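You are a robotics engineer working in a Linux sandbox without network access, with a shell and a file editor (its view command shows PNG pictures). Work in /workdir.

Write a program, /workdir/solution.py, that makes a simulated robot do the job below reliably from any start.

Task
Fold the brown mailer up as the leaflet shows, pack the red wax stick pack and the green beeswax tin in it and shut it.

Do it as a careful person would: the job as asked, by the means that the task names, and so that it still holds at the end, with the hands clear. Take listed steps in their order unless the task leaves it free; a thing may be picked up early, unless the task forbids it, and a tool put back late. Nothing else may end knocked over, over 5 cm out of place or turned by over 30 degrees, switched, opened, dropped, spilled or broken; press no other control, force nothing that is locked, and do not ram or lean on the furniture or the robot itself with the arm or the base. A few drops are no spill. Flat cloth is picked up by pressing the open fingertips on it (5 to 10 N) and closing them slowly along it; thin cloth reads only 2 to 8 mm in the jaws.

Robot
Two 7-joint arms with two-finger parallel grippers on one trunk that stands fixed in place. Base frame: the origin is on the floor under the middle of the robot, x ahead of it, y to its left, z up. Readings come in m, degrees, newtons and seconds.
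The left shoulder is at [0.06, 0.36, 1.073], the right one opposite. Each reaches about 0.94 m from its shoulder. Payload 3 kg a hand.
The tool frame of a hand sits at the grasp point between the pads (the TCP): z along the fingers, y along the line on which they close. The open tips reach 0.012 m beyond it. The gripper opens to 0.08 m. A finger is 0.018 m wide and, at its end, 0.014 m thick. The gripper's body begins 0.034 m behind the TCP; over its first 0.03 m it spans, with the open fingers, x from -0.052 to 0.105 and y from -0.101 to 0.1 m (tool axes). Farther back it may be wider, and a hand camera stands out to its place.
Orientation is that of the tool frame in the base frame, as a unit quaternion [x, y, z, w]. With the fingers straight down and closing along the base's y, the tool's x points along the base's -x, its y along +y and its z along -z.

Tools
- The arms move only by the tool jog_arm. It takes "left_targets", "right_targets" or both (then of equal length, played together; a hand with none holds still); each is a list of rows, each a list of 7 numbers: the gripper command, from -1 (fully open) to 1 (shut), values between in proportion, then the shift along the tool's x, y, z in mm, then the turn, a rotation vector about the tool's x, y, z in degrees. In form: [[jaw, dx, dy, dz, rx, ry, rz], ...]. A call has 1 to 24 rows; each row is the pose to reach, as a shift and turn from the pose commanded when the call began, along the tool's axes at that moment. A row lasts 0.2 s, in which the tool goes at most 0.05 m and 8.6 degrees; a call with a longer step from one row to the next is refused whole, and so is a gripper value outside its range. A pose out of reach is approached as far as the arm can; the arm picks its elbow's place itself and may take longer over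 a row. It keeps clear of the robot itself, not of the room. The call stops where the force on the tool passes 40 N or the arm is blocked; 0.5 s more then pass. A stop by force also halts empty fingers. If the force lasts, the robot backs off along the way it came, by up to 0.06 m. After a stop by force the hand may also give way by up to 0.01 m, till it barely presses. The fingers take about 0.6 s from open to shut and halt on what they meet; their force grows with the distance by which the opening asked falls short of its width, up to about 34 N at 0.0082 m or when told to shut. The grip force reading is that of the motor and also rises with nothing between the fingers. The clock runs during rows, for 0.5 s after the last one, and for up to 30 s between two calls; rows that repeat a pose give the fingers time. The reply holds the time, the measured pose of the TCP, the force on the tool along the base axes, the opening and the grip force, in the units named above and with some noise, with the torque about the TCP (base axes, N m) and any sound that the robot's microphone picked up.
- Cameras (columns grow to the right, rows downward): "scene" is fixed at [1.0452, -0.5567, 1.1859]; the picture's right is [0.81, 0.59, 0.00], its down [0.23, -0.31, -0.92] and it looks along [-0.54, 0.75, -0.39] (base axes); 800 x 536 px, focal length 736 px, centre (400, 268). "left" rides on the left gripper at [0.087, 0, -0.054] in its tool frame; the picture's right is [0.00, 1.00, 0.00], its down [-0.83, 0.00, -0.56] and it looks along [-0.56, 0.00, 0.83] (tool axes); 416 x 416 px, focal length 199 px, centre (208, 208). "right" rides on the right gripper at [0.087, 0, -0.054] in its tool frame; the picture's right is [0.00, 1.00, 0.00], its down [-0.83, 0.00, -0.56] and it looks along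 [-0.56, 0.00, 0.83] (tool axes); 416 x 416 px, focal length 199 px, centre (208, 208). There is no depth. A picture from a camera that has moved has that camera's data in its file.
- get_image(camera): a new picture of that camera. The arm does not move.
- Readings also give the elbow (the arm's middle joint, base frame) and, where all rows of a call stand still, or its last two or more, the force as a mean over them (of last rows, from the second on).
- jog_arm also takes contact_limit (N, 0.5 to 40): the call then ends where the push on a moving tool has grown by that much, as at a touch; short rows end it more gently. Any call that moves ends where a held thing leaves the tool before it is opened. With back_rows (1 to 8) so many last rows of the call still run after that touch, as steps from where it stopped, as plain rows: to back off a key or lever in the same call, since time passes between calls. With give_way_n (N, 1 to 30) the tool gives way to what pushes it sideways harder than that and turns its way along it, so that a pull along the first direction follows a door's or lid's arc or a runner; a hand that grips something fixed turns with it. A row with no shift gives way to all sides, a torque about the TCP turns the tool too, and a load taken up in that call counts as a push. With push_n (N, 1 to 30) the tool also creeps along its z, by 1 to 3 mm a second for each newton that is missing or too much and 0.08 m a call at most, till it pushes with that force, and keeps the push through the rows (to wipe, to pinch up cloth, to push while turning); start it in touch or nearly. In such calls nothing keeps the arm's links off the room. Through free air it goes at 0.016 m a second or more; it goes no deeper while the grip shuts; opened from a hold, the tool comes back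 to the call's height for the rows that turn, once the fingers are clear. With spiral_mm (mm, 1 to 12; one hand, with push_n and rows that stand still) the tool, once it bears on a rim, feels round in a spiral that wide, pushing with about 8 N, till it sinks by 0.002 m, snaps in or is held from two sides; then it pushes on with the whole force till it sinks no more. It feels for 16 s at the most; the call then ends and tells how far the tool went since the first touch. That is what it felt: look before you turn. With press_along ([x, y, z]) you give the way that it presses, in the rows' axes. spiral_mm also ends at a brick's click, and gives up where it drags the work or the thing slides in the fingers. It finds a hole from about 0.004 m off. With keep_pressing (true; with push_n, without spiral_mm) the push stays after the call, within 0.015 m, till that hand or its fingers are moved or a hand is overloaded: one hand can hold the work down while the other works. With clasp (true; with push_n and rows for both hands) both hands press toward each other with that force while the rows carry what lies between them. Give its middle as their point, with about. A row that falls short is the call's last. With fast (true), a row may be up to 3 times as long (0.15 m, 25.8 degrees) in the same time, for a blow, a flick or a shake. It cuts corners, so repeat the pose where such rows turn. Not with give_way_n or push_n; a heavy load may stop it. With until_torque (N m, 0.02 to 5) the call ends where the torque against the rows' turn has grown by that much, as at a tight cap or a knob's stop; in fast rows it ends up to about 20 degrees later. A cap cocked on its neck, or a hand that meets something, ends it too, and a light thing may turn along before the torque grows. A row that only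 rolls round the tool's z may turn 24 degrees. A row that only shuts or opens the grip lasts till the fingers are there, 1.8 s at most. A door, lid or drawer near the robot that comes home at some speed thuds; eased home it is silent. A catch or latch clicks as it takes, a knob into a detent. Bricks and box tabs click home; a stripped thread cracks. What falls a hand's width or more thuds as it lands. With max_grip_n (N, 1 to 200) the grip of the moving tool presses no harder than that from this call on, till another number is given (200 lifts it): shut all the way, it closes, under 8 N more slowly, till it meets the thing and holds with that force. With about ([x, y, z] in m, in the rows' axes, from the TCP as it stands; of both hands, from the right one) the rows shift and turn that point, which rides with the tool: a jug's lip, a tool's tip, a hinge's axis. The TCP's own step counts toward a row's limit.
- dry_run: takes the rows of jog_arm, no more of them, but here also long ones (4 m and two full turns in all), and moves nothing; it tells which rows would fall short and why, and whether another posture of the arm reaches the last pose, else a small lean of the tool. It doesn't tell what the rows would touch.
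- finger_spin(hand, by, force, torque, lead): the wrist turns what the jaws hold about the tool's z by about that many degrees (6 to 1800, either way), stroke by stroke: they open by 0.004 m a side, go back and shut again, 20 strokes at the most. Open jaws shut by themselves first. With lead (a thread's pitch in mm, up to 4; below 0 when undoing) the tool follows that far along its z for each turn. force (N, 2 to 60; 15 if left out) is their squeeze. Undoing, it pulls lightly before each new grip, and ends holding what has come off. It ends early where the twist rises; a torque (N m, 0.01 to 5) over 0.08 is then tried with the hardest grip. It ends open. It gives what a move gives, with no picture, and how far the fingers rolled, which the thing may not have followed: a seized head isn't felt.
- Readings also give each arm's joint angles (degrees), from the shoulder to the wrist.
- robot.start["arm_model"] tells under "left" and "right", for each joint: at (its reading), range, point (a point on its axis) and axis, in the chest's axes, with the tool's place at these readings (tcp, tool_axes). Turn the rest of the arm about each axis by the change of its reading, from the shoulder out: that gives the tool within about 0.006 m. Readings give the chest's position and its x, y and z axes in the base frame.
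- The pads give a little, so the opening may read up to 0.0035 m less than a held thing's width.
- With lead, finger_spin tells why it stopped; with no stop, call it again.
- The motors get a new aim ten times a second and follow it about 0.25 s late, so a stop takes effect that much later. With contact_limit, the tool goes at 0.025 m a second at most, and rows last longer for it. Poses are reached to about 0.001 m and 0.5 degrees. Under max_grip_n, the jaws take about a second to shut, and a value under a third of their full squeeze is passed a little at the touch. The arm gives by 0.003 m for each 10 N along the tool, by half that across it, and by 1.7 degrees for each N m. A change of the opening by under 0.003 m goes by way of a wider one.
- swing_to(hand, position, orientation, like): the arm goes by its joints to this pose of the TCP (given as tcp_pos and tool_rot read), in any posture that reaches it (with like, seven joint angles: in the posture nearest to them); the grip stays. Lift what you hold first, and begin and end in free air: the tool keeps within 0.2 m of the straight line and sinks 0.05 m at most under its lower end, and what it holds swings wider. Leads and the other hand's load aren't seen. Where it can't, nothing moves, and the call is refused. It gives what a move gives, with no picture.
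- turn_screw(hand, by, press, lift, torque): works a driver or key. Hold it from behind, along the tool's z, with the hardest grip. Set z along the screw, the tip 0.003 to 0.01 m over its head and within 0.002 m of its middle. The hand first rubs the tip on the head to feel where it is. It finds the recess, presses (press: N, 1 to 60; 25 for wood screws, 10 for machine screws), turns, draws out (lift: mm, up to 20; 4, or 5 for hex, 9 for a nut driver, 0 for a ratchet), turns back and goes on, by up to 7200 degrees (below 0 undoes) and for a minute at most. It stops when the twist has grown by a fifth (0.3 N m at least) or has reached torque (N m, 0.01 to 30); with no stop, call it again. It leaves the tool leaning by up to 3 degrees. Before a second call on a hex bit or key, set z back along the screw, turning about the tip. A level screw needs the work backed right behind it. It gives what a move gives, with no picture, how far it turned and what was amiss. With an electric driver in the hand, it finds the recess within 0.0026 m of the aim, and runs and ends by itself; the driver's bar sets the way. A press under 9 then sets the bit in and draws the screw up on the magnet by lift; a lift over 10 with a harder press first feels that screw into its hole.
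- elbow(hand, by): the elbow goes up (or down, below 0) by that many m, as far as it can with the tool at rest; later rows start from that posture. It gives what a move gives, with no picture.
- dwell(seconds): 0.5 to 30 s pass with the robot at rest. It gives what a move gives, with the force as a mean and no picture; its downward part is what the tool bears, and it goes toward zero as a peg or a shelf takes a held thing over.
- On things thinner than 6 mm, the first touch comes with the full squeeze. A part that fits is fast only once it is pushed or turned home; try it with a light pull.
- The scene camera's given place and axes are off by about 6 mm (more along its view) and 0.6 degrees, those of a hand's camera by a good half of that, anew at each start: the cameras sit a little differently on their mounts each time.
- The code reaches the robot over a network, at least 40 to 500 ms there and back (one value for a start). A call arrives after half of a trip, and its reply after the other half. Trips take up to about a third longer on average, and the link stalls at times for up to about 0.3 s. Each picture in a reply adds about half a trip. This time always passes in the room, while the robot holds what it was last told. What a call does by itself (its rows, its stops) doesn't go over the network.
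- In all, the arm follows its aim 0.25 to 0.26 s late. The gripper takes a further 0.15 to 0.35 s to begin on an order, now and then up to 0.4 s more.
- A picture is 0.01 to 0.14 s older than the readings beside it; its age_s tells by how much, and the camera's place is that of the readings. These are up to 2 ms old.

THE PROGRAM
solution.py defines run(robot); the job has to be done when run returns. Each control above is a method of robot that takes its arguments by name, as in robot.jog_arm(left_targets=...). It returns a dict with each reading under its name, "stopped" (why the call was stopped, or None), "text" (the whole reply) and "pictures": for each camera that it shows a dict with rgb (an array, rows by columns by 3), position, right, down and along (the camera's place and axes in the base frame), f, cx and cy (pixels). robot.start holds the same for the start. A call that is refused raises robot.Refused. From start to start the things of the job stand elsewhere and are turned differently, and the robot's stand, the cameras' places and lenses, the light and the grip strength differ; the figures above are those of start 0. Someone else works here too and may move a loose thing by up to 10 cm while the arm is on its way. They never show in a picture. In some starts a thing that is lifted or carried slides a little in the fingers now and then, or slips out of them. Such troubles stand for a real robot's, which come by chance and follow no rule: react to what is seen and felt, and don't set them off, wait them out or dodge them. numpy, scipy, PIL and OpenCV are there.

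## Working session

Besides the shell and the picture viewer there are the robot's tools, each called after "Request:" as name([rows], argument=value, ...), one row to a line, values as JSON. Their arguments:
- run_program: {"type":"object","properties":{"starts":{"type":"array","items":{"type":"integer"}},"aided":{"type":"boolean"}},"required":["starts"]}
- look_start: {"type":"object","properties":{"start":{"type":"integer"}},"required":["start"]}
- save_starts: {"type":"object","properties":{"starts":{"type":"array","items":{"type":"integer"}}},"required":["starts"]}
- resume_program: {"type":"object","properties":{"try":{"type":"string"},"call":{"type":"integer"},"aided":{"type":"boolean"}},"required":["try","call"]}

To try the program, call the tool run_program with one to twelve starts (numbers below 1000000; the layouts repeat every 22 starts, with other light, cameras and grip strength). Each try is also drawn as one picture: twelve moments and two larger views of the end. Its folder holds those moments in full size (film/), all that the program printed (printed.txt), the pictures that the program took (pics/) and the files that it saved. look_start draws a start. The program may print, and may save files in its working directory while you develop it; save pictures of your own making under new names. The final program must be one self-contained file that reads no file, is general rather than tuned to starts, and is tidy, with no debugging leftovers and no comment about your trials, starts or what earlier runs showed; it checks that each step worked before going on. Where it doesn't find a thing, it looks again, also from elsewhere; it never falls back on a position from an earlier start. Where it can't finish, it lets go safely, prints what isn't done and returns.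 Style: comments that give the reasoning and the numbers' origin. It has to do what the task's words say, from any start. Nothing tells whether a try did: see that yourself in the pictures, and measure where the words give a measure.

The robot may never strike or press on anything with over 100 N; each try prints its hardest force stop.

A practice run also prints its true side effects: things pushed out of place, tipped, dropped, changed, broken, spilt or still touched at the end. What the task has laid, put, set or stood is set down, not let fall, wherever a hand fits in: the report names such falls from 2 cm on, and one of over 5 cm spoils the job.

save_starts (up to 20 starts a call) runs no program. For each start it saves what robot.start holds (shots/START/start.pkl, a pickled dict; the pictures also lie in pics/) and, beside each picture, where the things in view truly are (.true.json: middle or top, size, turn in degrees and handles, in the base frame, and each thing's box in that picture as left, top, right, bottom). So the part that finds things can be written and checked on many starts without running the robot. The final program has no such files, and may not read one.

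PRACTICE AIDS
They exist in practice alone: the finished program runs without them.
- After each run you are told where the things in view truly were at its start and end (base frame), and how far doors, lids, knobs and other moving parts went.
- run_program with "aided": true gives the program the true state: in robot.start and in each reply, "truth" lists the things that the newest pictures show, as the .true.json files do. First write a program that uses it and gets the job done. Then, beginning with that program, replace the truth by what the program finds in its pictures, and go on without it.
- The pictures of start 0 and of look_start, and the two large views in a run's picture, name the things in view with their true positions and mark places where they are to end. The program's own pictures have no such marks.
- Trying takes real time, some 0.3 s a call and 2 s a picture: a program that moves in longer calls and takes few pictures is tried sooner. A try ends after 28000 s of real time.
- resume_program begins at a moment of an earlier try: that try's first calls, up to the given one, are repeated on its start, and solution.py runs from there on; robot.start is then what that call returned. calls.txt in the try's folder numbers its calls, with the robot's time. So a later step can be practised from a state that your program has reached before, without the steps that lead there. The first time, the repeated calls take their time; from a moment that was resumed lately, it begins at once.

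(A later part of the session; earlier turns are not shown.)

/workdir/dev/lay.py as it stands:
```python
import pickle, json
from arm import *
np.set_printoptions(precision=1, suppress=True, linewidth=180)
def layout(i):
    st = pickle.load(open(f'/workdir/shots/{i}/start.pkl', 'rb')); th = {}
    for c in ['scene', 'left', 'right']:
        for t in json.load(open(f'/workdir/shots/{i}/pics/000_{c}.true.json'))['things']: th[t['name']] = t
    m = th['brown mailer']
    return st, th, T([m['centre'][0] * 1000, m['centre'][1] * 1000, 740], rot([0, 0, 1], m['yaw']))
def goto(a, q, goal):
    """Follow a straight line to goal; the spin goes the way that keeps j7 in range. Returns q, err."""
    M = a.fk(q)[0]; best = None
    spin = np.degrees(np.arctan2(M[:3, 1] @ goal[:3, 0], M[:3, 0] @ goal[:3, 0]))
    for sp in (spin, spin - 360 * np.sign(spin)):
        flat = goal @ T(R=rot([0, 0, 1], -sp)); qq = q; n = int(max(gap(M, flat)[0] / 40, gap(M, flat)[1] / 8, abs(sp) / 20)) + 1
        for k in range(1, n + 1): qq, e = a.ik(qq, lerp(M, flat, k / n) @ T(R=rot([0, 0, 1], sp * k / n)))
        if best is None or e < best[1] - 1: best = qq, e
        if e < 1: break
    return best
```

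```bash
cd /workdir; ls; ls dev
```

```text
__pycache__
dev
pics
runs
shots
solution.py
start0
L
M
__pycache__
arm.py
dbg.py
e1.py
exp.py
fold.py
lay.py
lib0.py
mk.sh
model.pkl
plan.py
rig.py
v1.py
virt.py
viz.py
```

```bash
cd /workdir; cat dev/rig.py; cat dev/fold.py; cat dev/exp.py; cat solution.py
```

```text
import numpy as np
from scipy.spatial.transform import Rotation as Rot

A = np.array
HANDS = ('left', 'right')
def sd(a): return np.sin(np.radians(a))
def cd(a): return np.cos(np.radians(a))
def T(p=(0, 0, 0), R=None):
    M = np.eye(4); M[:3, 3] = p
    if R is not None: M[:3, :3] = R
    return M
def rot(axis, deg):
    a = A(axis, float); return Rot.from_rotvec(a / np.linalg.norm(a) * np.radians(deg)).as_matrix()
def axes(z, x):
    z = A(z, float); z /= np.linalg.norm(z); x = A(x, float); x = x - z * (x @ z); x /= np.linalg.norm(x)
    return np.column_stack([x, np.cross(z, x), z])
def inv(M): return T(-M[:3, :3].T @ M[:3, 3], M[:3, :3].T)
def lerp(a, b, s):
    turn = Rot.from_matrix(a[:3, :3].T @ b[:3, :3]).as_rotvec()
    return T(a[:3, 3] * (1 - s) + b[:3, 3] * s, a[:3, :3] @ Rot.from_rotvec(s * turn).as_matrix())
def gap(a, b):
    return np.linalg.norm(a[:3, 3] - b[:3, 3]), np.degrees(Rot.from_matrix(a[:3, :3].T @ b[:3, :3]).magnitude())
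TIP = T((0, 0, 12))

class Stop(Exception): pass
def clearance(a, b):
    d = np.linalg.norm(a[:, None, :3] - b[None, :, :3], axis=2) - a[:, None, 3] - b[None, :, 3]
    return d.min(), np.unravel_index(d.argmin(), d.shape)
def leaflet_room(L, balls):
    p = (balls[:, :3] - L[:3, 3]) @ L[:3, :3] - (0, -60, 0); u = A([0, sd(22), cd(22)])
    near = np.outer(np.clip(p @ u, 0, 318), u); near[:, 0] = np.clip(p[:, 0], -210, 210)
    return np.linalg.norm(p - near, axis=1) - balls[:, 3]


class Rig:
    """All lengths in mm; poses are those of the middle of the fingertips' end."""
    real = True; L = None
    def __init__(s, robot):
        s.robot = robot; s.last = dict(robot.start); s.take(robot.start)
        s.cmd = {h: s.pose(h) for h in HANDS}
        s.open = {h: s.width(h) for h in HANDS}
    def take(s, rep):
        s.last = {**{k: v for k, v in s.last.items() if 'mean' not in k}, **rep}
        return rep
    def pose(s, h):
        return T(A(s.last[h + '_tcp_pos']) * 1000, Rot.from_quat(s.last[h + '_tool_rot']).as_matrix()) @ TIP
    def width(s, h): return s.last[h + '_gripper_width'] * 1000
    def force(s, h): return A(s.last.get(h + '_mean force', s.last[h + '_ft_force']))
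    def move(s, paths, step=40, turn=8, opening=None, hold=0, **kw):
        paths = {h: ([w] if isinstance(w, np.ndarray) else list(w)) for h, w in paths.items()}
        if opening is not None:
            for h in paths: s.open[h] = opening.get(h, s.open[h]) if isinstance(opening, dict) else opening
        rows = {h: [] for h in paths}; at = {h: s.cmd[h] for h in paths}
        for i in range(max(map(len, paths.values()))):
            to = {h: w[min(i, len(w) - 1)] for h, w in paths.items()}
            n = 1
            for h in paths:
                d, a = gap(at[h], to[h])
                roll = at[h][:3, 2] @ to[h][:3, 2] > 0.999999 and turn >= 8
                n = max(n, int(np.ceil(max(d / step, a / (22 if roll else turn)) - 1e-6)))
            for h in paths:
                rows[h] += [lerp(at[h], to[h], (k + 1) / n) for k in range(n)]; at[h] = to[h]
        for h in paths: rows[h] += [rows[h][-1]] * hold
        n = len(rows[h]); i = 0
        while i < n:
            k = n - i if n - i <= 24 else min(24, n - i - 4); args = {}
            for h in paths:
                jaw = float(np.clip(1 - s.open[h] / 40, -1, 1)); out = []
                for M in rows[h][i:i + k]:
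                    D = TIP @ inv(s.cmd[h]) @ M @ inv(TIP)
                    out.append([jaw, *map(float, D[:3, 3]), *map(float, np.degrees(Rot.from_matrix(D[:3, :3]).as_rotvec()))])
                args[h + '_targets'] = out
            rep = s.take(s.robot.jog_arm(**args, **kw))
            for h in paths: s.cmd[h] = rows[h][i + k - 1]
            if rep['stopped']:
                for h in (HANDS if 'passed its limit' in rep['stopped'] else paths): s.cmd[h] = s.pose(h)
                return False
            for h in paths:
                d, a = gap(s.cmd[h], s.pose(h))
                if d > 14 or a > 5:
                    s.cmd[h] = s.pose(h); return False
            i += k
        return True
    def joints(s, h): return A(s.last[h + '_joint angles'])
    def swing(s, h, M, q):
        tcp = M @ inv(TIP)
        s.take(s.robot.swing_to(hand=h, position=list(tcp[:3, 3] / 1000), orientation=list(Rot.from_matrix(M[:3, :3]).as_quat()), like=list(map(float, q))))
        s.cmd[h] = M if max(gap(M, s.pose(h))) < 5 else s.pose(h)
    def enter(s, poses):
        order = list(poses)
        if len(order) == 2:
            room = lambda a, b: min(clearance(s.arm[a].balls(s.joints(a) * (1 - t) + s.postures[a] * t), s.arm[b].balls(s.joints(b)))[0] for t in np.linspace(0, 1, 9))
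            order.sort(key=lambda h: -room(h, HANDS[h == 'left']))
        for h in order: s.swing(h, poses[h], s.postures[h])
    def room(s, balls):
        return min((balls[:, 2] - balls[:, 3]).min() - 740, 999 if s.L is None else leaflet_room(s.L, balls).min())
    def settle(g, goals):
        g.move(goals, step=1, hold=1)
        bias = {h: 0.0 for h in goals}
        for _ in range(3):
            err = {h: g.pose(h)[2, 3] - M[2, 3] for h, M in goals.items()}
            if max(map(abs, err.values())) < 0.5: break
            for h in goals: bias[h] -= err[h] * 0.8
            g.move({h: T((0, 0, bias[h])) @ M for h, M in goals.items()}, step=0.7, hold=1)
    def press(g, h, newtons, way=(0, 0, -1), rate=3.5, most=5):
        for _ in range(6):
            lack = newtons + g.force(h) @ way
            if lack < 0.15 * newtons: return True
            g.move({h: T(A(way) * min(lack / rate, most)) @ g.cmd[h]}, step=1.5, hold=2)
        return False
    def dwell(s, seconds): s.take(s.robot.dwell(seconds=seconds))
    def look(s, cam):
        return s.take(s.robot.get_image(camera=cam))['pictures'][cam]
from plan import *
CARD = 3.0
def other(h): return HANDS[h == 'left']
def fingers(B, p, lean=0, cam=-1, edge=0, off=0):
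    """Hand that closes along X, leans toward +Y by lean, has its camera toward cam*Y; the tip's edge on side edge*Y, off mm along X, is at p."""
    R = axes((0, -sd(lean), -cd(lean)), (0, cam, 0))
    return B @ T(A(p, float) - R[:, 0] * 9 * edge * cam - A([off, 0, 0]), R)
def sideways(B, side): return B @ T(R=rot([0, 0, 1], -90 * side))
def on_wall(hinge, out, r, a):
    """(y, z) of the outer face of a panel hinged at y=hinge that lay toward out*Y, r from the hinge, folded by a."""
    return hinge + out * (r * cd(a) + 1.5 * sd(a)), 1.5 + r * sd(a) - 1.5 * cd(a)
def up(M, z): return T((0, 0, z)) @ M
def front_wall(g, B, H):
    P = other(H)
    hold = lambda z, y=16: fingers(B, (0, y, z), 20, 1, 1)
    def push(r, a, lean, x=0): return fingers(B, (x, *on_wall(-51.5, -1, r, a)), -lean, -1, 1)
    x = 45 if P == 'right' else -45
    g.enter({P: fingers(B, (0, -140, 150), 0, -1, 1), H: hold(150, 60)})
    g.move({H: [hold(40), hold(9)], P: [fingers(B, (0, -125, 40), 0, -1, 1), fingers(B, (0, -118, 7), 0, -1, 1)]}, opening={H: 60, P: 40})
    g.move({H: hold(1), P: fingers(B, (0, -118, 3), 0, -1, 1)}, step=1.2, hold=2)
    g.press(H, 20); g.move({H: T(-2.6 * B[:3, 1]) @ g.cmd[H]}, step=1); g.st('press')
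    g.settle({P: fingers(B, (0, -116, 0.7), 0, -1, 1)})
    g.press(P, 11, B[:3, 1], 2.3, 8); g.st('squeeze')
    r = min(55.5, -51.5 - ((inv(B) @ g.cmd[P])[1, 3] + 9)); g.note('r', r)
    g.move({P: [push(r - d, a, 0) for d, a in ((0, 2), (0, 5), (0, 10), (1, 20), (1, 30), (1, 40), (0, 50))]}, step=8, hold=1); g.st('50')
    g.move({P: [push(62, 48, 0), push(70, 40, 5), push(70, 15, 20, x), push(64, 11, 20, x)]}, step=12); g.st('let go')
    g.move({P: [push(r, a, l, x) for r, a, l in ((57, 13, 20), (54, 22, 20), (52, 35, 22), (50, 50, 26), (47, 65, 28))]}, step=6)
    g.move({P: [push(45, a, 28, x) for a in (80, 95, 110, 128)]}, step=12)
    g.move({P: push(45, 141, 28, x)}, step=3, hold=1); g.press(P, 9, B[:3, :3] @ (0, sd(140), cd(140)), 1.2, 4); g.dwell(5); g.st('145')
    g.move({P: [push(45, a, 28, x) for a in (130, 115, 100, 85, 66)]}, step=12)
    g.move({P: [push(70, 60, 20, x), fingers(B, (0, -120, 130), -10)], H: [hold(20), hold(130, 110)]}); g.st('free', 'scene')
def back_start(g, B, H):
    P = other(H)
    hold = lambda z: fingers(B, (0, 106, z), 28, 1, 1)
    def lift(r, a, lean): return fingers(B, (0, *on_wall(51.5, -1, r, a)), -lean, 1, 1)
    g.enter({P: fingers(B, (0, -120, 150), 0, 1), H: hold(130)})
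    g.move({H: [hold(40), hold(9)], P: [fingers(B, (0, -85, 40), 0, 1, 1), fingers(B, (0, -80, 7), 0, 1, 1)]}, opening={H: 60, P: 40})
    g.move({H: hold(1), P: fingers(B, (0, -80, 3), 0, 1, 1)}, step=1.5, hold=1)
    g.press(H, 20); g.move({H: T(-2.6 * B[:3, 1]) @ g.cmd[H]}, step=1); g.st('press')
    g.move({P: fingers(B, (0, -57, 3), 0, 1, 1)}, step=5)
    g.settle({P: fingers(B, (0, -56, 0.7), 0, 1, 1)})
    g.press(P, 9, B[:3, 1], 2.3, 8); g.st('squeeze')
    r = min(101, 51.5 - ((inv(B) @ g.cmd[P])[1, 3] + 9)); g.note('r', r)
    g.move({P: [lift(r - d, a, l) for d, a, l in ((0, 1.5, 0), (0, 4, 0), (0, 10, 0), (1, 20, 0), (1, 30, 4))]}, step=10); g.st('30', 'scene')
    g.move({P: [lift(r - d, a, l) for d, a, l in ((1, 40, 8), (1, 50, 12), (0, 60, 16), (0, 68, 18), (0, 78, 20))]}, step=10); g.dwell(4); g.st('75', 'scene')
    g.move({P: [lift(r + 2, 60, 20), lift(r + 4, 45, 20), lift(125, 38, 15)]}, step=12); g.st('free', 'scene')
    g.move({H: [hold(15), fingers(B, (0, 160, 90), 15, 1, 1), fingers(B, (0, 170, 220), 0, 1, 1)], P: [lift(160, 38, 10), fingers(B, (0, -120, 170), 0, 1), fingers(B, (0, -120, 220), 0, 1)]}, step=25); g.st('off', 'scene')
def side_hold(B, m, a, z=0):
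    y, zz = on_wall(51.5, -1, 87, a)
    return fingers(sideways(B, m), (-m * (y + 42), 185, zz + 3 + z), 20, 1, 1)
def behind_tuck(B, a, lean, cam, out=0):
    """The finger's face, 22 mm above its tip, at the tuck flap's edge."""
    return fingers(B, (0, 51.5 + 214.5 * cd(a) + out - 22 * sd(lean), 214.5 * sd(a) - 22 * cd(lean)), lean, cam, -1)
def back_more(g, B, H, m):
    P = other(H); hold = lambda *a: side_hold(B, m, *a)
    g.enter({P: hold(50, 140), H: fingers(B, (0, 200, 240), 0, -1)})
    g.move({P: hold(50, 10), H: g.cmd[H]}, opening={P: 56, H: 0})
    g.move({P: [hold(a) for a in (45, 35, 25, 15, 5)]}, step=8); g.move({P: hold(0, -2)}, step=1.2, hold=2)
    g.press(P, 24); g.st('side', 'left')
    g.move({H: [up(behind_tuck(B, 33, 5, -1, 24), 60), behind_tuck(B, 33, 10, -1, 20)]}, step=30)
    g.move({H: [behind_tuck(B, a, l, -1) for a, l in ((35, 24), (45, 25), (55, 25), (65, 20), (78, 15), (90, 12))] + [fingers(B, (0, *on_wall(51.5, 1, 190, a)), l, -1, -1) for a, l in ((102, 8), (115, 0), (127, -5), (138, -10))]}, step=18); g.dwell(4); g.st('138', 'scene')
    g.move({H: [fingers(B, (0, *on_wall(51.5, 1, 195, a)), l, -1, -1) for a, l in ((120, 0), (100, 10), (82, 25), (62, 30))] + [fingers(B, (0, 200, 260), 0, -1)]}, step=35); g.st('free', 'scene')
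def back_wall(g, B, H, m):
    P = other(H)
    def push(r, a, lean): return fingers(B, (0, *on_wall(51.5, 1, r, a)), lean, 1, -1)
    g.enter({H: fingers(B, (0, 200, 260), 0, 1)})
    g.move({H: [fingers(B, (0, 165, 150), 15, 1), fingers(B, (0, 130, 75), 38, 1), push(50, 62, 45)]}); g.st('behind', 'scene')
    g.move({H: [push(50, 80, 45), push(50, 95, 36)]}, step=10); g.st('95', 'scene')
    g.move({H: [push(50, a, l) for a, l in ((110, 25), (128, 18))]}, step=10); g.move({H: push(50, 138, 12)}, step=3, hold=1); g.st('138')
    g.press(H, 9, B[:3, :3] @ (0, -sd(140), cd(140)), 1.2, 4); g.dwell(5); g.st('148', 'scene')
    g.move({H: [push(50, a, l) for a, l in ((130, 18), (110, 28), (90, 40), (75, 45))]}, step=10, hold=2); g.st('rel', 'scene')
    g.move({H: [fingers(B, (0, 120, 80), 35, 1), fingers(B, (0, 150, 160), 15, 1), fingers(B, (0, 150, 270), 0, 1)]})
    if g.real: g.move({P: up(g.cmd[P], 250)})
    g.st('off', 'scene')
def pair(B, R, x, y, z, lean=0, opening=80):
    """Both hands, mirrored in X (R on the +X side): the outer face of the inner finger is at x."""
    return {h: fingers(B, (m * (x + opening / 2 + 14), y, z), lean) for h, m in ((R, 1), (other(R), -1))}
def both(poses): return {h: [p[h] for p in poses] for h in HANDS}
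def ears(g, B, R):
    g.enter(pair(B, R, 150, -58, 150))
    for end, lean in ((1, -26), (-1, 0))[::-1]:
        def at(x, inward, z=32): return pair(B, R, x, end * (57 - inward), z, lean)
        g.move(both([at(145, 0, 75), at(137, 0)]), opening=80, step=30)
        g.move(both([at(130, 3), at(128.5, 14)]), step=3); g.st('begun')
        g.move(both([at(85 + 47 * cd(e) + 1.5 * sd(e), 47 * sd(e) + 2) for e in (30, 45, 60, 75, 90)]), step=8); g.st('90', 'scene')
        g.move(both([at(85 + 36 * cd(e) + 1.5 * sd(e), 36 * sd(e) + 11) for e in (105, 120, 135)]), step=6); g.dwell(4); g.st('135', 'scene')
        g.move(both([at(85 + 36 * cd(e) + 1.5 * sd(e), 36 * sd(e) + 11) for e in (115, 90)] + [at(115, 45), at(145, 40, 75)]), step=15); g.st('free', 'scene')
    g.move(pair(B, R, 150, -10, 150))
def roles(B):
    return HANDS if B[1, 0] > -sd(85) and B[0, 0] > 0 else HANDS[::-1]
def walls(g, B):
    perform(g, front_wall, [(B, h) for h in roles(B)]); yield
    perform(g, back_start, [(B, h) for h in roles(B)]); yield
    args = perform(g, back_more, [(B, h, m * (1 if h == 'left' else -1)) for m in (1, -1) for h in roles(B)]); yield
    perform(g, back_wall, [args]); yield
def tray(g, B):
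    perform(g, ears, [(B, h) for h in HANDS[::-1]]); yield
from dbg import *
from fold import *
def run(robot):
    g=DRig(robot); g.look('scene'); B=g.B=g.box()
    perform(g, ears, [(B, h) for h in HANDS[::-1]])
import sys; sys.path.insert(0,'/workdir/dev')
import exp, rig
def run(robot):
    try: exp.run(robot)
    except rig.Stop as e: print(e)
```

```bash
cd /workdir; cat dev/arm.py; cat dev/plan.py; cat dev/dbg.py; cat dev/virt.py dev/v1.py
```

```text
from rig import *
class Arm:
    def __init__(s, start, hand):
        m = start['arm_model'][hand]; C = T(A(start['chest position']) * 1000, A(start['chest axes']).T)
        s.side = 1 if hand == 'left' else -1
        s.at = A(m['at']); s.range = A(m['range']); s.axis = A(m['axis']) @ C[:3, :3].T
        s.axis /= np.linalg.norm(s.axis, axis=1, keepdims=True)
        s.point = A(m['point']) * 1000 @ C[:3, :3].T + C[:3, 3]
        s.tool = C @ T(A(m['tcp']) * 1000, axes(m['tool_axes'][2], m['tool_axes'][0])) @ TIP
        s.K = A([np.cross(np.eye(3), a) for a in s.axis]); s.KK = s.K @ s.K
    def fk(s, q):
        d = np.radians(q - s.at)[:, None, None]
        F = np.tile(np.eye(4), (7, 1, 1)); F[:, :3, :3] += np.sin(d) * s.K + (1 - np.cos(d)) * s.KK
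        F[:, :3, 3] = s.point - (F[:, :3, :3] @ s.point[..., None])[..., 0]
        for i in range(1, 7): F[i] = F[i - 1] @ F[i]
        return F[6] @ s.tool, (F[:, :3, :3] @ s.axis[..., None])[..., 0], (F[:, :3, :3] @ s.point[..., None])[..., 0] + F[:, :3, 3]
    def ik(s, q, goal, n=8):
        q = A(q, float)
        for _ in range(n):
            M, ax, pt = s.fk(q)
            D = goal[:3, :3] @ M[:3, :3].T
            e = np.r_[(goal[:3, 3] - M[:3, 3]) / 1000, 0.15 * (D[2, 1] - D[1, 2]), 0.15 * (D[0, 2] - D[2, 0]), 0.15 * (D[1, 0] - D[0, 1])]
            if np.abs(e).max() < 3e-4: break
            r = (M[:3, 3] - pt) / 1000
            J = np.vstack([(ax[:, [1, 2, 0]] * r[:, [2, 0, 1]] - ax[:, [2, 0, 1]] * r[:, [1, 2, 0]]).T, ax.T * 0.3])
            dq = np.degrees(J.T @ np.linalg.solve(J @ J.T + 1e-4 * np.eye(6), e))
            q = np.clip(q + dq / max(1, np.abs(dq).max() / 15), *s.range.T)
        return q, np.linalg.norm(e) * 1000
    def swivel(s, q, by):
        """The posture with the same tool pose and the elbow swung outward by so many degrees."""
        goal = s.fk(q)[0]
        for _ in range(int(np.ceil(abs(by) / 4))):
            M, ax, pt = s.fk(q)
            n = np.linalg.svd(np.vstack([np.cross(ax, M[:3, 3] - pt).T / 1000, ax.T]))[2][-1]
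            line = (pt[4] - pt[0]) / np.linalg.norm(pt[4] - pt[0]); way = -s.side * np.cross(line, pt[3] - pt[0])
            rate = np.cross(ax[:3], pt[3] - pt[:3]).T @ n[:3] @ way / (way @ way)
            q, _ = s.ik(np.clip(q + np.clip(n / rate * by / np.ceil(abs(by) / 4), -12, 12), *s.range.T), goal)
        return q
    def swing(s, q):
        M, ax, pt = s.fk(q); line = (pt[4] - pt[0]) / np.linalg.norm(pt[4] - pt[0])
        out = -s.side * np.cross(line, (0, 0, 1)); out /= np.linalg.norm(out); up = np.cross(line, out) * s.side
        return np.degrees(np.arctan2((pt[3] - pt[0]) @ out, (pt[3] - pt[0]) @ up))
    def follow(s, q, goal):
        """Joints after a straight move to goal, and by how many mm the move falls short on the way."""
        M = s.fk(q)[0]; d, a = gap(M, goal); n = int(max(d / 50, a / 12)) + 1; worst = 0
        for k in range(n):
            q, e = s.ik(q, lerp(M, goal, (k + 1) / n)); worst = max(worst, e)
        return q, worst
    def postures(s, goal):
        """Joint sets that reach goal, with the elbow swung outward by 10 to 85 degrees."""
        q = A([-25., 40, 55, 115, -30, 65, -45]); M = s.fk(q)[0]
        q, _ = s.follow(q, T(goal[:3, 3], axes(goal[:3, 2], M[:3, 0]))); M = s.fk(q)[0]
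        spin = np.degrees(np.arctan2(M[:3, 1] @ goal[:3, 0], M[:3, 0] @ goal[:3, 0])) * -s.side
        found = []; first = q
        for swings in ((40, 55, 70, 85), (25, 10)):
            q = first; q[6] = -45
            for swing in swings:
                q = s.swivel(q, swing - s.swing(q)); M = s.fk(q)[0]; p = q.copy()
                p[6] += np.degrees(np.arctan2(M[:3, 1] @ goal[:3, 0], M[:3, 0] @ goal[:3, 0])) * -s.side
                p[6] = (p[6] + 225) % 360 - 225
                flipped = p * (1, -1, 1, 1, 1, 1, 1) - 180 * np.sign(p) * (1, 0, 1, 0, 0, 0, 0)
                for p in (p, flipped):
                    if s.margin(p) > 3:
                        p, e = s.ik(p, goal)
                        if e < 1: found.append(p)
        return found
    def margin(s, q): return np.minimum(q - s.range[:, 0], s.range[:, 1] - q).min()
    def balls(s, q, opening=0):
        """Spheres (x, y, z, r) that cover the arm from the elbow on."""
        M, ax, pt = s.fk(q)
        w = pt[4]; u = ax[4] * np.sign(ax[4] @ (w - pt[3])); f = -s.side * ax[5]
        hand = hand_balls(opening, s.side); hand[:, :3] = hand[:, :3] @ M[:3, :3].T + M[:3, 3]
        top = M[:3, 3] - M[:3, 2] * 219
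        links = [(*(w + f * a - u * b), r) for a, b, r in ((0, 0, 52), (40, 0, 52), (80, 0, 50), (85, 60, 40), (70, 120, 40), (30, 180, 52), (0, 240, 60), (0, 310, 60))]
        return np.vstack([hand, links, [(*(w + top) / 2, 50), (*pt[3], 75)]])
def hand_balls(opening, side):
    b = [(0, s * (opening / 2 + y), -d, r) for s in (-1, 1) for y, d, r in ((7, 9, 9), (9, 23, 10), (13, 37, 13))]
    b += [(0, y, -d, r) for y in np.linspace(-1, 1, 7) * 77 for d, r in ((68, 23), (96, 28))]
    b += [(-36, 0, -76, 22), (88, 0, -82, 22), (55, 0, -100, 16), (0, 68 * side, -145, 24)]
    b += [(0, 0, -d, 46) for d in (150, 185, 220, 256)]
    return A(b, float)
PART = ['finger'] * 6 + ['body'] * 14 + ['box', 'cam', 'stalk', 'grip'] + ['wrist'] * 4 + ['j6', 'j6', 'fork', 'fork', 'fork', 'fore', 'fore', 'fore', 'l6', 'elbow']
from arm import *
LINKS = 23
class Ghost:
    """Stands in for the Rig while a step is rehearsed: it only notes the poses."""
    real = False
    def __init__(s, g):
        s.cmd = {}; s.open = dict(g.open); s.track = []; s.first = {}
    def enter(s, poses):
        s.first = poses; s.cmd = dict(poses); s.track.append((dict(s.cmd), dict(s.open)))
    def move(s, paths, opening=None, **_):
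        paths = {h: ([w] if isinstance(w, np.ndarray) else list(w)) for h, w in paths.items()}
        if opening is not None:
            for h in paths: s.open[h] = opening.get(h, s.open[h]) if isinstance(opening, dict) else opening
        for i in range(max(map(len, paths.values()))):
            to = {h: w[min(i, len(w) - 1)] for h, w in paths.items()}
            n = int(max(max(gap(s.cmd[h], to[h]) / A([60, 15])) for h in to)) + 1; at = dict(s.cmd)
            for k in range(n):
                s.cmd.update({h: lerp(at[h], to[h], (k + 1) / n) for h in to})
                if max(max(gap(s.cmd[h], s.track[-1][0][h]) / A([15, 5])) for h in to) > 1: s.track.append((dict(s.cmd), dict(s.open)))
        return True
    def pose(s, h): return s.cmd[h]
    def force(s, h): return np.zeros(3)
    def width(s, h): return s.open[h]
    def __getattr__(s, name): return lambda *a, **k: True
def tracks(g, h, ghost):
    """For every posture at the step's entry: (score, joints, spheres along the step)."""
    arm = g.arm[h]; out = []
    if h not in ghost.first: return [(50, None, A([arm.balls(g.joints(h), g.open[h])] * len(ghost.track)), '')]
    for q0 in arm.postures(ghost.first[h]):
        q = q0; balls = []; score = (50, ''); at = None
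        for cmd, opening in ghost.track:
            if cmd[h] is not at:
                p, e = arm.ik(q, cmd[h]); at = cmd[h]
                b = arm.balls(p, opening[h])
                score = min(score, (2 * arm.margin(p) - 4 - e, 'lim'), (70 - np.abs(p - q).max(), 'jump'), (g.room(b[LINKS:]) - 15, 'room')); q = p
                if score[0] < -30: break
            balls.append(b)
        else: out.append((score[0], q0, A(balls), score[1]))
    return out
def plan(g, step, *args):
    ghost = Ghost(g); step(ghost, *args); best = (-999, None, 'none')
    rights = tracks(g, 'right', ghost)
    for sl, ql, bl, wl in tracks(g, 'left', ghost):
        for sr, qr, br, wr in rights:
            d = np.linalg.norm(bl[:, :, None, :3] - br[:, None, :, :3], axis=3) - bl[:, :, None, 3] - br[:, None, :, 3]
            c = min(d[:, LINKS:].min(), d[:, :, LINKS:].min()) - 10
            qs = {h: q for h, q in zip(HANDS, (ql, qr)) if q is not None}
            score = min(sl, sr, c, 25) + (min(sl, 40) + min(sr, 40) + min(c, 40)) / 10 - sum(np.abs(q - g.joints(h))[:3].max() / 60 + abs(g.arm[h].swing(q) - 35) / 20 for h, q in qs.items())
            if score > best[0]: best = (score, qs, f'L {sl:.0f}{wl} R {sr:.0f}{wr} c {c:.0f} sw {[round(g.arm[h].swing(q)) for h, q in qs.items()]}')
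    return best
def perform(g, step, variants):
    best = None
    for args in variants:
        p = plan(g, step, *args)
        if best is None or p[0] > best[0][0] + 3: best = p, args
        if best[0][0] > 18: break
    (score, qs, why), args = best
    g.note(step.__name__, f'{score:.0f}', why, [a for a in args if not isinstance(a, np.ndarray)])
    if qs is None: raise Stop('out of reach')
    g.postures = qs
    step(g, *args)
    return args
import os, pickle, builtins
from plan import *
np.set_printoptions(precision=2, suppress=True, linewidth=200)
_log = open('log.txt', 'w', buffering=1) if 'runs' in os.getcwd() else None
def log(*a): builtins.print(*a, file=_log)
AB = {'lid': 'lid', 'front wall': 'F', 'back wall': 'B', 'tuck flap': 'T'}
class DRig(Rig):
    strict = True
    def __init__(s, robot):
        s.things = {}; s.n = 0; s.B = np.eye(4); super().__init__(robot); s.n = 0; s.note = log
        if 'arm_model' in robot.start: pickle.dump({k: v for k, v in robot.start.items() if k in ('arm_model', 'chest position', 'chest axes')}, open('/workdir/dev/model.pkl', 'wb'))
        st = robot.start if 'arm_model' in robot.start else pickle.load(open('/workdir/dev/model.pkl', 'rb'))
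        s.arm = {h: Arm(st, h) for h in HANDS}
    def take(s, rep):
        s.n += 1
        for t in rep.get('truth') or []:
            s.things[t['name']] = dict(t, t=rep.get('t'))
        l = s.things.get('mailer leaflet')
        if l: s.L = T([l['centre'][0] * 1000, l['centre'][1] * 1000, 740], rot([0, 0, 1], l['yaw']))
        note = [l for l in rep['text'].split('\n') if l.strip() and not l.startswith(('t:', 'left_', 'right_', 'left j', 'right j', 'chest', 'stops so', 'stopped in'))] if 'arm_model' not in rep and not rep.get('pictures') else []
        if note: log(f'  [{s.n}] note:', ' / '.join(note)[:200])
        if rep.get('stopped'): log(f'  [{s.n}] STOP', rep['stopped'][:85])
        return super().take(rep)
    def move(s, *a, **k):
        ok = super().move(*a, **k)
        if not ok and not s.last['stopped']: log(f'  [{s.n}] SHORT', [np.round(s.last[h + '_joint angles']) for h in HANDS])
        if not ok and s.strict: s.st('failed', 'scene'); raise Stop('failed')
        return ok
    def box(s):
        m = s.things['brown mailer']; return T([m['centre'][0] * 1000, m['centre'][1] * 1000, 740], rot([0, 0, 1], m['yaw']))
    def ang(s, n): return s.things['brown mailer ' + n]['now']
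    def st(s, tag='', cam=None):
        for c in ([cam] if isinstance(cam, str) else cam or []): s.look(c)
        ab = lambda n: AB.get(n[13:]) or ''.join(w[0] for w in n.split()[2:])
        o = [f"{h[0]}({','.join(f'{v:.1f}' if abs(v)<9.9 else f'{v:.0f}' for v in (inv(s.B) @ s.pose(h))[:3, 3])}|{','.join(f'{v:.0f}' for v in s.B[:3, :3].T @ s.force(h)+0.0)})" for h in HANDS]
        a = ' '.join(f"{ab(n)}={t['now']:.0f}{'' if t['t'] == s.last['t'] else '?'}" for n, t in sorted(s.things.items()) if abs(t.get('now', 0)) > 1.5)
        m = s.things.get('brown mailer'); b = ''
        if m:
            c = (inv(s.B) @ A([*(A(m['centre']) * 1000), 1]))[:3]; dy = m['yaw'] - np.degrees(np.arctan2(s.B[1, 0], s.B[0, 0]))
            b = f"box({c[0]:.0f},{c[1]:.0f},{c[2]:.0f}) {dy:.0f} t{m['tilt']}{'' if m['t'] == s.last['t'] else '?'}"
        log(f"[{s.n}] {s.last['t']:.0f}s {tag}", *o, a, b)
from lay import *
from plan import *
class VRig(Rig):
    """Kinematics only; reports clearances per tagged stretch."""
    def __init__(s, i):
        s.start, s.th, s.B = layout(i); s.arm = {h: Arm(s.start, h) for h in HANDS}
        s.q = {h: A(s.start[h + '_joint angles']) for h in HANDS}; s.cmd = {h: s.arm[h].fk(s.q[h])[0] for h in HANDS}
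        s.open = {h: 80 for h in HANDS}; s.rep = []; s.reset(); s.last = {'stopped': None}
        l = s.th.get('mailer leaflet'); s.L = T([l['centre'][0] * 1000, l['centre'][1] * 1000, 740], rot([0, 0, 1], l['yaw'])) if l else None
    def reset(s): s.w = dict(c=(999, ''), e=(0, ''), leaf=(999, ''), lim=(999, ''), tab=(999, ''))
    def note(s, *a):
        if len(a) == 4 and 'sw' in str(a[2]) or a[-2:-1] == ('none',): s.why = ' '.join(map(str, a))
    def press(s, *a, **k): return True
    def pose(s, h): return s.cmd[h]
    def joints(s, h): return s.q[h]
    def width(s, h): return s.open[h]
    def force(s, h): return A([0, 0, 0.])
    def swing(s, h, M, q):
        q0 = s.q[h]
        for t in np.linspace(0, 1, 12): s.q[h] = q0 * (1 - t) + q * t; s.check()
        s.cmd[h] = M; s.st('swing' + h[0])
    def check(s):
        b = {h: s.arm[h].balls(s.q[h], s.open[h]) for h in HANDS}; c, (m, n) = clearance(*b.values())
        s.w['c'] = min(s.w['c'], (c, PART[m] + '/' + PART[n]))
        for h in HANDS:
            mg = np.minimum(s.q[h] - s.arm[h].range[:, 0], s.arm[h].range[:, 1] - s.q[h]); s.w['lim'] = min(s.w['lim'], (mg.min(), h[0] + str(mg.argmin() + 1)))
            d = b[h][6:, 2] - b[h][6:, 3] - 740; s.w['tab'] = min(s.w['tab'], (d.min(), h[0] + PART[6 + d.argmin()]))
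            if s.L is not None:
                p = (b[h][:, :3] - s.L[:3, 3]) @ s.L[:3, :3]; o = p - (0, -60, 0); u = A([0, sd(22), cd(22)])
                near = np.outer(np.clip(o @ u, 0, 318), u); near[:, 0] = np.clip(p[:, 0], -210, 210)
                d = np.linalg.norm(o - near, axis=1) - b[h][:, 3]; s.w['leaf'] = min(s.w['leaf'], (d.min(), h[0] + PART[d.argmin()]))
    def move(s, paths, opening=None, **kw):
        paths = {h: ([w] if isinstance(w, np.ndarray) else list(w)) for h, w in paths.items()}
        if opening is not None:
            for h in paths: s.open[h] = opening.get(h, s.open[h]) if isinstance(opening, dict) else opening
        for i in range(max(map(len, paths.values()))):
            to = {h: w[min(i, len(w) - 1)] for h, w in paths.items()}; at = dict(s.cmd)
            n = int(max(max(gap(at[h], to[h])[0] / 40, gap(at[h], to[h])[1] / 10) for h in to)) + 1
            for k in range(n):
                for h in to:
                    s.q[h], e = s.arm[h].ik(s.q[h], lerp(at[h], to[h], (k + 1) / n)); s.w['e'] = max(s.w['e'], (e, h[0]))
                s.check()
            s.cmd.update(to)
        return True
    def dwell(s, seconds): pass
    def look(s, cam): pass
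    def st(s, tag='', cam=None): s.rep.append((tag, s.w)); s.reset()
    def summary(s):
        s.st('end'); o = []
        for k, f in (('c', min), ('leaf', min), ('tab', min), ('lim', min), ('e', max)):
            t, w = f(s.rep, key=lambda r: r[1][k]); o.append(f'{k} {w[k][0]:.0f} {w[k][1]}@{t}' if k != 'e' or w[k][0] > 1.5 else '')
        s.rep = []; return ' | '.join(o)
import sys,time
from virt import *
import fold
for i in map(int,sys.argv[2:]) if len(sys.argv)>2 else range(22):
    g=VRig(i); t=time.time()
    try:
        for _ in getattr(fold,sys.argv[1])(g,g.B): print(i,g.why,'||',g.summary(),f'{time.time()-t:.1f}s'); t=time.time()
    except Stop as e: print(i,g.why,e)
```

Request:
resume_program(try="026_start16", call=74, aided=true)

```text
start 16: the program ran to its end; ended at 154 s after 1 calls; force stops 0; side effects: none; picture: runs/027_start16/film.png
truly, at the start (base frame, m): brown mailer middle [0.532, -0.045, 0.741], turned -43.0 degrees; red wax stick pack middle [0.471, 0.191, 0.748], turned 27.0 degrees; brown mailer inside top [0.534, -0.042, 0.743], turned -43.0 degrees; green beeswax tin middle [0.334, 0.148, 0.749], turned -48.0 degrees; brown mailer right front ear middle [0.556, -0.177, 0.741], turned to -0.0 degrees (shut 90.0, open 0.0); brown mailer front wall middle [0.476, -0.105, 0.741], turned to 0.0 degrees (shut 90.0, open 0.0); brown mailer right outer wall middle [0.619, -0.126, 0.741], turned to -0.0 degrees (shut 90.0, open 0.0); brown mailer right wall top middle [0.644, -0.149, 0.741], turned to -0.0 degrees (shut 90.0, open 0.0); brown mailer right inner wall middle [0.668, -0.171, 0.741], turned to -0.0 degrees (shut 90.0, open 0.0); brown mailer left lid wing middle [0.569, 0.142, 0.741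], turned to 0.0 degrees (shut 90.0, open 0.0); brown mailer left back ear middle [0.507, 0.087, 0.741], turned to 0.0 degrees (shut 90.0, open 0.0); brown mailer right back ear middle [0.665, -0.059, 0.741], turned to 0.0 degrees (shut 90.0, open 0.0); mailer leaflet middle [0.778, 0.236, 0.887], turned -47.0 degrees; brown mailer left inner wall middle [0.395, 0.081, 0.741], turned to -0.0 degrees (shut 90.0, open 0.0); brown mailer left front ear middle [0.398, -0.032, 0.741], turned to -0.0 degrees (shut 90.0, open 0.0); brown mailer back wall middle [0.587, 0.015, 0.741], turned to -0.0 degrees (shut 90.0, open 0.0)
truly, at the end (base frame, m): brown mailer middle [0.533, -0.045, 0.742], turned -43.0 degrees; red wax stick pack middle [0.471, 0.191, 0.748], turned 27.0 degrees; brown mailer inside top [0.536, -0.042, 0.743], turned -43.0 degrees; green beeswax tin middle [0.334, 0.148, 0.749], turned -48.0 degrees; brown mailer tuck flap middle [0.585, 0.01, 0.928], turned to 1.4 degrees (shut 90.0, open 0.0); brown mailer right lid wing middle [0.651, -0.064, 0.852], turned to 0.2 degrees (shut 90.0, open 0.0); brown mailer lid middle [0.578, 0.004, 0.851], turned to 0.8 degrees (shut 90.0, open 0.0); brown mailer left lid wing middle [0.505, 0.071, 0.851], turned to 0.3 degrees (shut 90.0, open 0.0); brown mailer right back ear middle [0.65, -0.077, 0.77], turned to -1.1 degrees (shut 90.0, open 0.0); brown mailer right front ear middle [0.575, -0.159, 0.77], turned to -0.5 degrees (shut 90.0, open 0.0); brown mailer right inner wall middle [0.67, -0.171, 0.742], turned to 0.6 degrees (shut 90.0, open 0.0); brown mailer right wall top middle [0.646, -0.149, 0.742], turned to -0.6 degrees (shut 90.0, open 0.0); brown mailer right outer wall middle [0.621, -0.126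, 0.742], turned to 0.0 degrees (shut 90.0, open 0.0); brown mailer back wall middle [0.571, -0.004, 0.772], turned to 81.9 degrees (shut 90.0, open 0.0); mailer leaflet middle [0.778, 0.236, 0.887], turned -47.0 degrees; brown mailer left back ear middle [0.492, 0.069, 0.77], turned to -1.1 degrees (shut 90.0, open 0.0)
truly, parts that move: brown mailer right front ear turns from 90 (shut) to 0 (open) degrees: -0 at the start, -0.5 to -0 on the way, -0.5 at the end; brown mailer front wall turns from 90 (shut) to 0 (open) degrees: 0 at the start, 0 to 82.2 on the way, 81.4 at the end; brown mailer right outer wall turns from 90 (shut) to 0 (open) degrees: -0 at the start, -0.1 to 0.2 on the way, 0 at the end; brown mailer right wall top turns from 90 (shut) to 0 (open) degrees: -0 at the start, -0.7 to -0 on the way, -0.6 at the end; brown mailer right inner wall turns from 90 (shut) to 0 (open) degrees: -0 at the start, -0 to 0.7 on the way, 0.6 at the end; brown mailer left lid wing turns from 90 (shut) to 0 (open) degrees: 0 at the start, 0 to 0.4 on the way, 0.3 at the end; brown mailer left back ear turns from 90 (shut) to 0 (open) degrees: 0 at the start, -9.3 to 0.2 on the way, -1.1 at the end; brown mailer right back ear turns from 90 (shut) to 0 (open) degrees: 0 at the start, -9.3 to 0.1 on the way, -1.1 at the end
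out of reach
```

```bash
cd /workdir; dev/L 20; cd dev; python3 v1.py tray 16; cat lay.py
```

```text
== 027_start16 18:22:52
ears -999 none ['right']
16 ears 20 L 14lim R 50 c 77 sw [12, 40] ['right'] || c 19 body/body@135 | leaf 217 lbody@swingr | tab 45 rcam@free | lim 9 l7@swingl |  1.0s
import pickle, json
from arm import *
np.set_printoptions(precision=1, suppress=True, linewidth=180)
def layout(i):
    st = pickle.load(open(f'/workdir/shots/{i}/start.pkl', 'rb')); th = {}
    for c in ['scene', 'left', 'right']:
        for t in json.load(open(f'/workdir/shots/{i}/pics/000_{c}.true.json'))['things']: th[t['name']] = t
    m = th['brown mailer']
    return st, th, T([m['centre'][0] * 1000, m['centre'][1] * 1000, 740], rot([0, 0, 1], m['yaw']))
def goto(a, q, goal):
    """Follow a straight line to goal; the spin goes the way that keeps j7 in range. Returns q, err."""
    M = a.fk(q)[0]; best = None
    spin = np.degrees(np.arctan2(M[:3, 1] @ goal[:3, 0], M[:3, 0] @ goal[:3, 0]))
    for sp in (spin, spin - 360 * np.sign(spin)):
        flat = goal @ T(R=rot([0, 0, 1], -sp)); qq = q; n = int(max(gap(M, flat)[0] / 40, gap(M, flat)[1] / 8, abs(sp) / 20)) + 1
        for k in range(1, n + 1): qq, e = a.ik(qq, lerp(M, flat, k / n) @ T(R=rot([0, 0, 1], sp * k / n)))
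        if best is None or e < best[1] - 1: best = qq, e
        if e < 1: break
    return best
```

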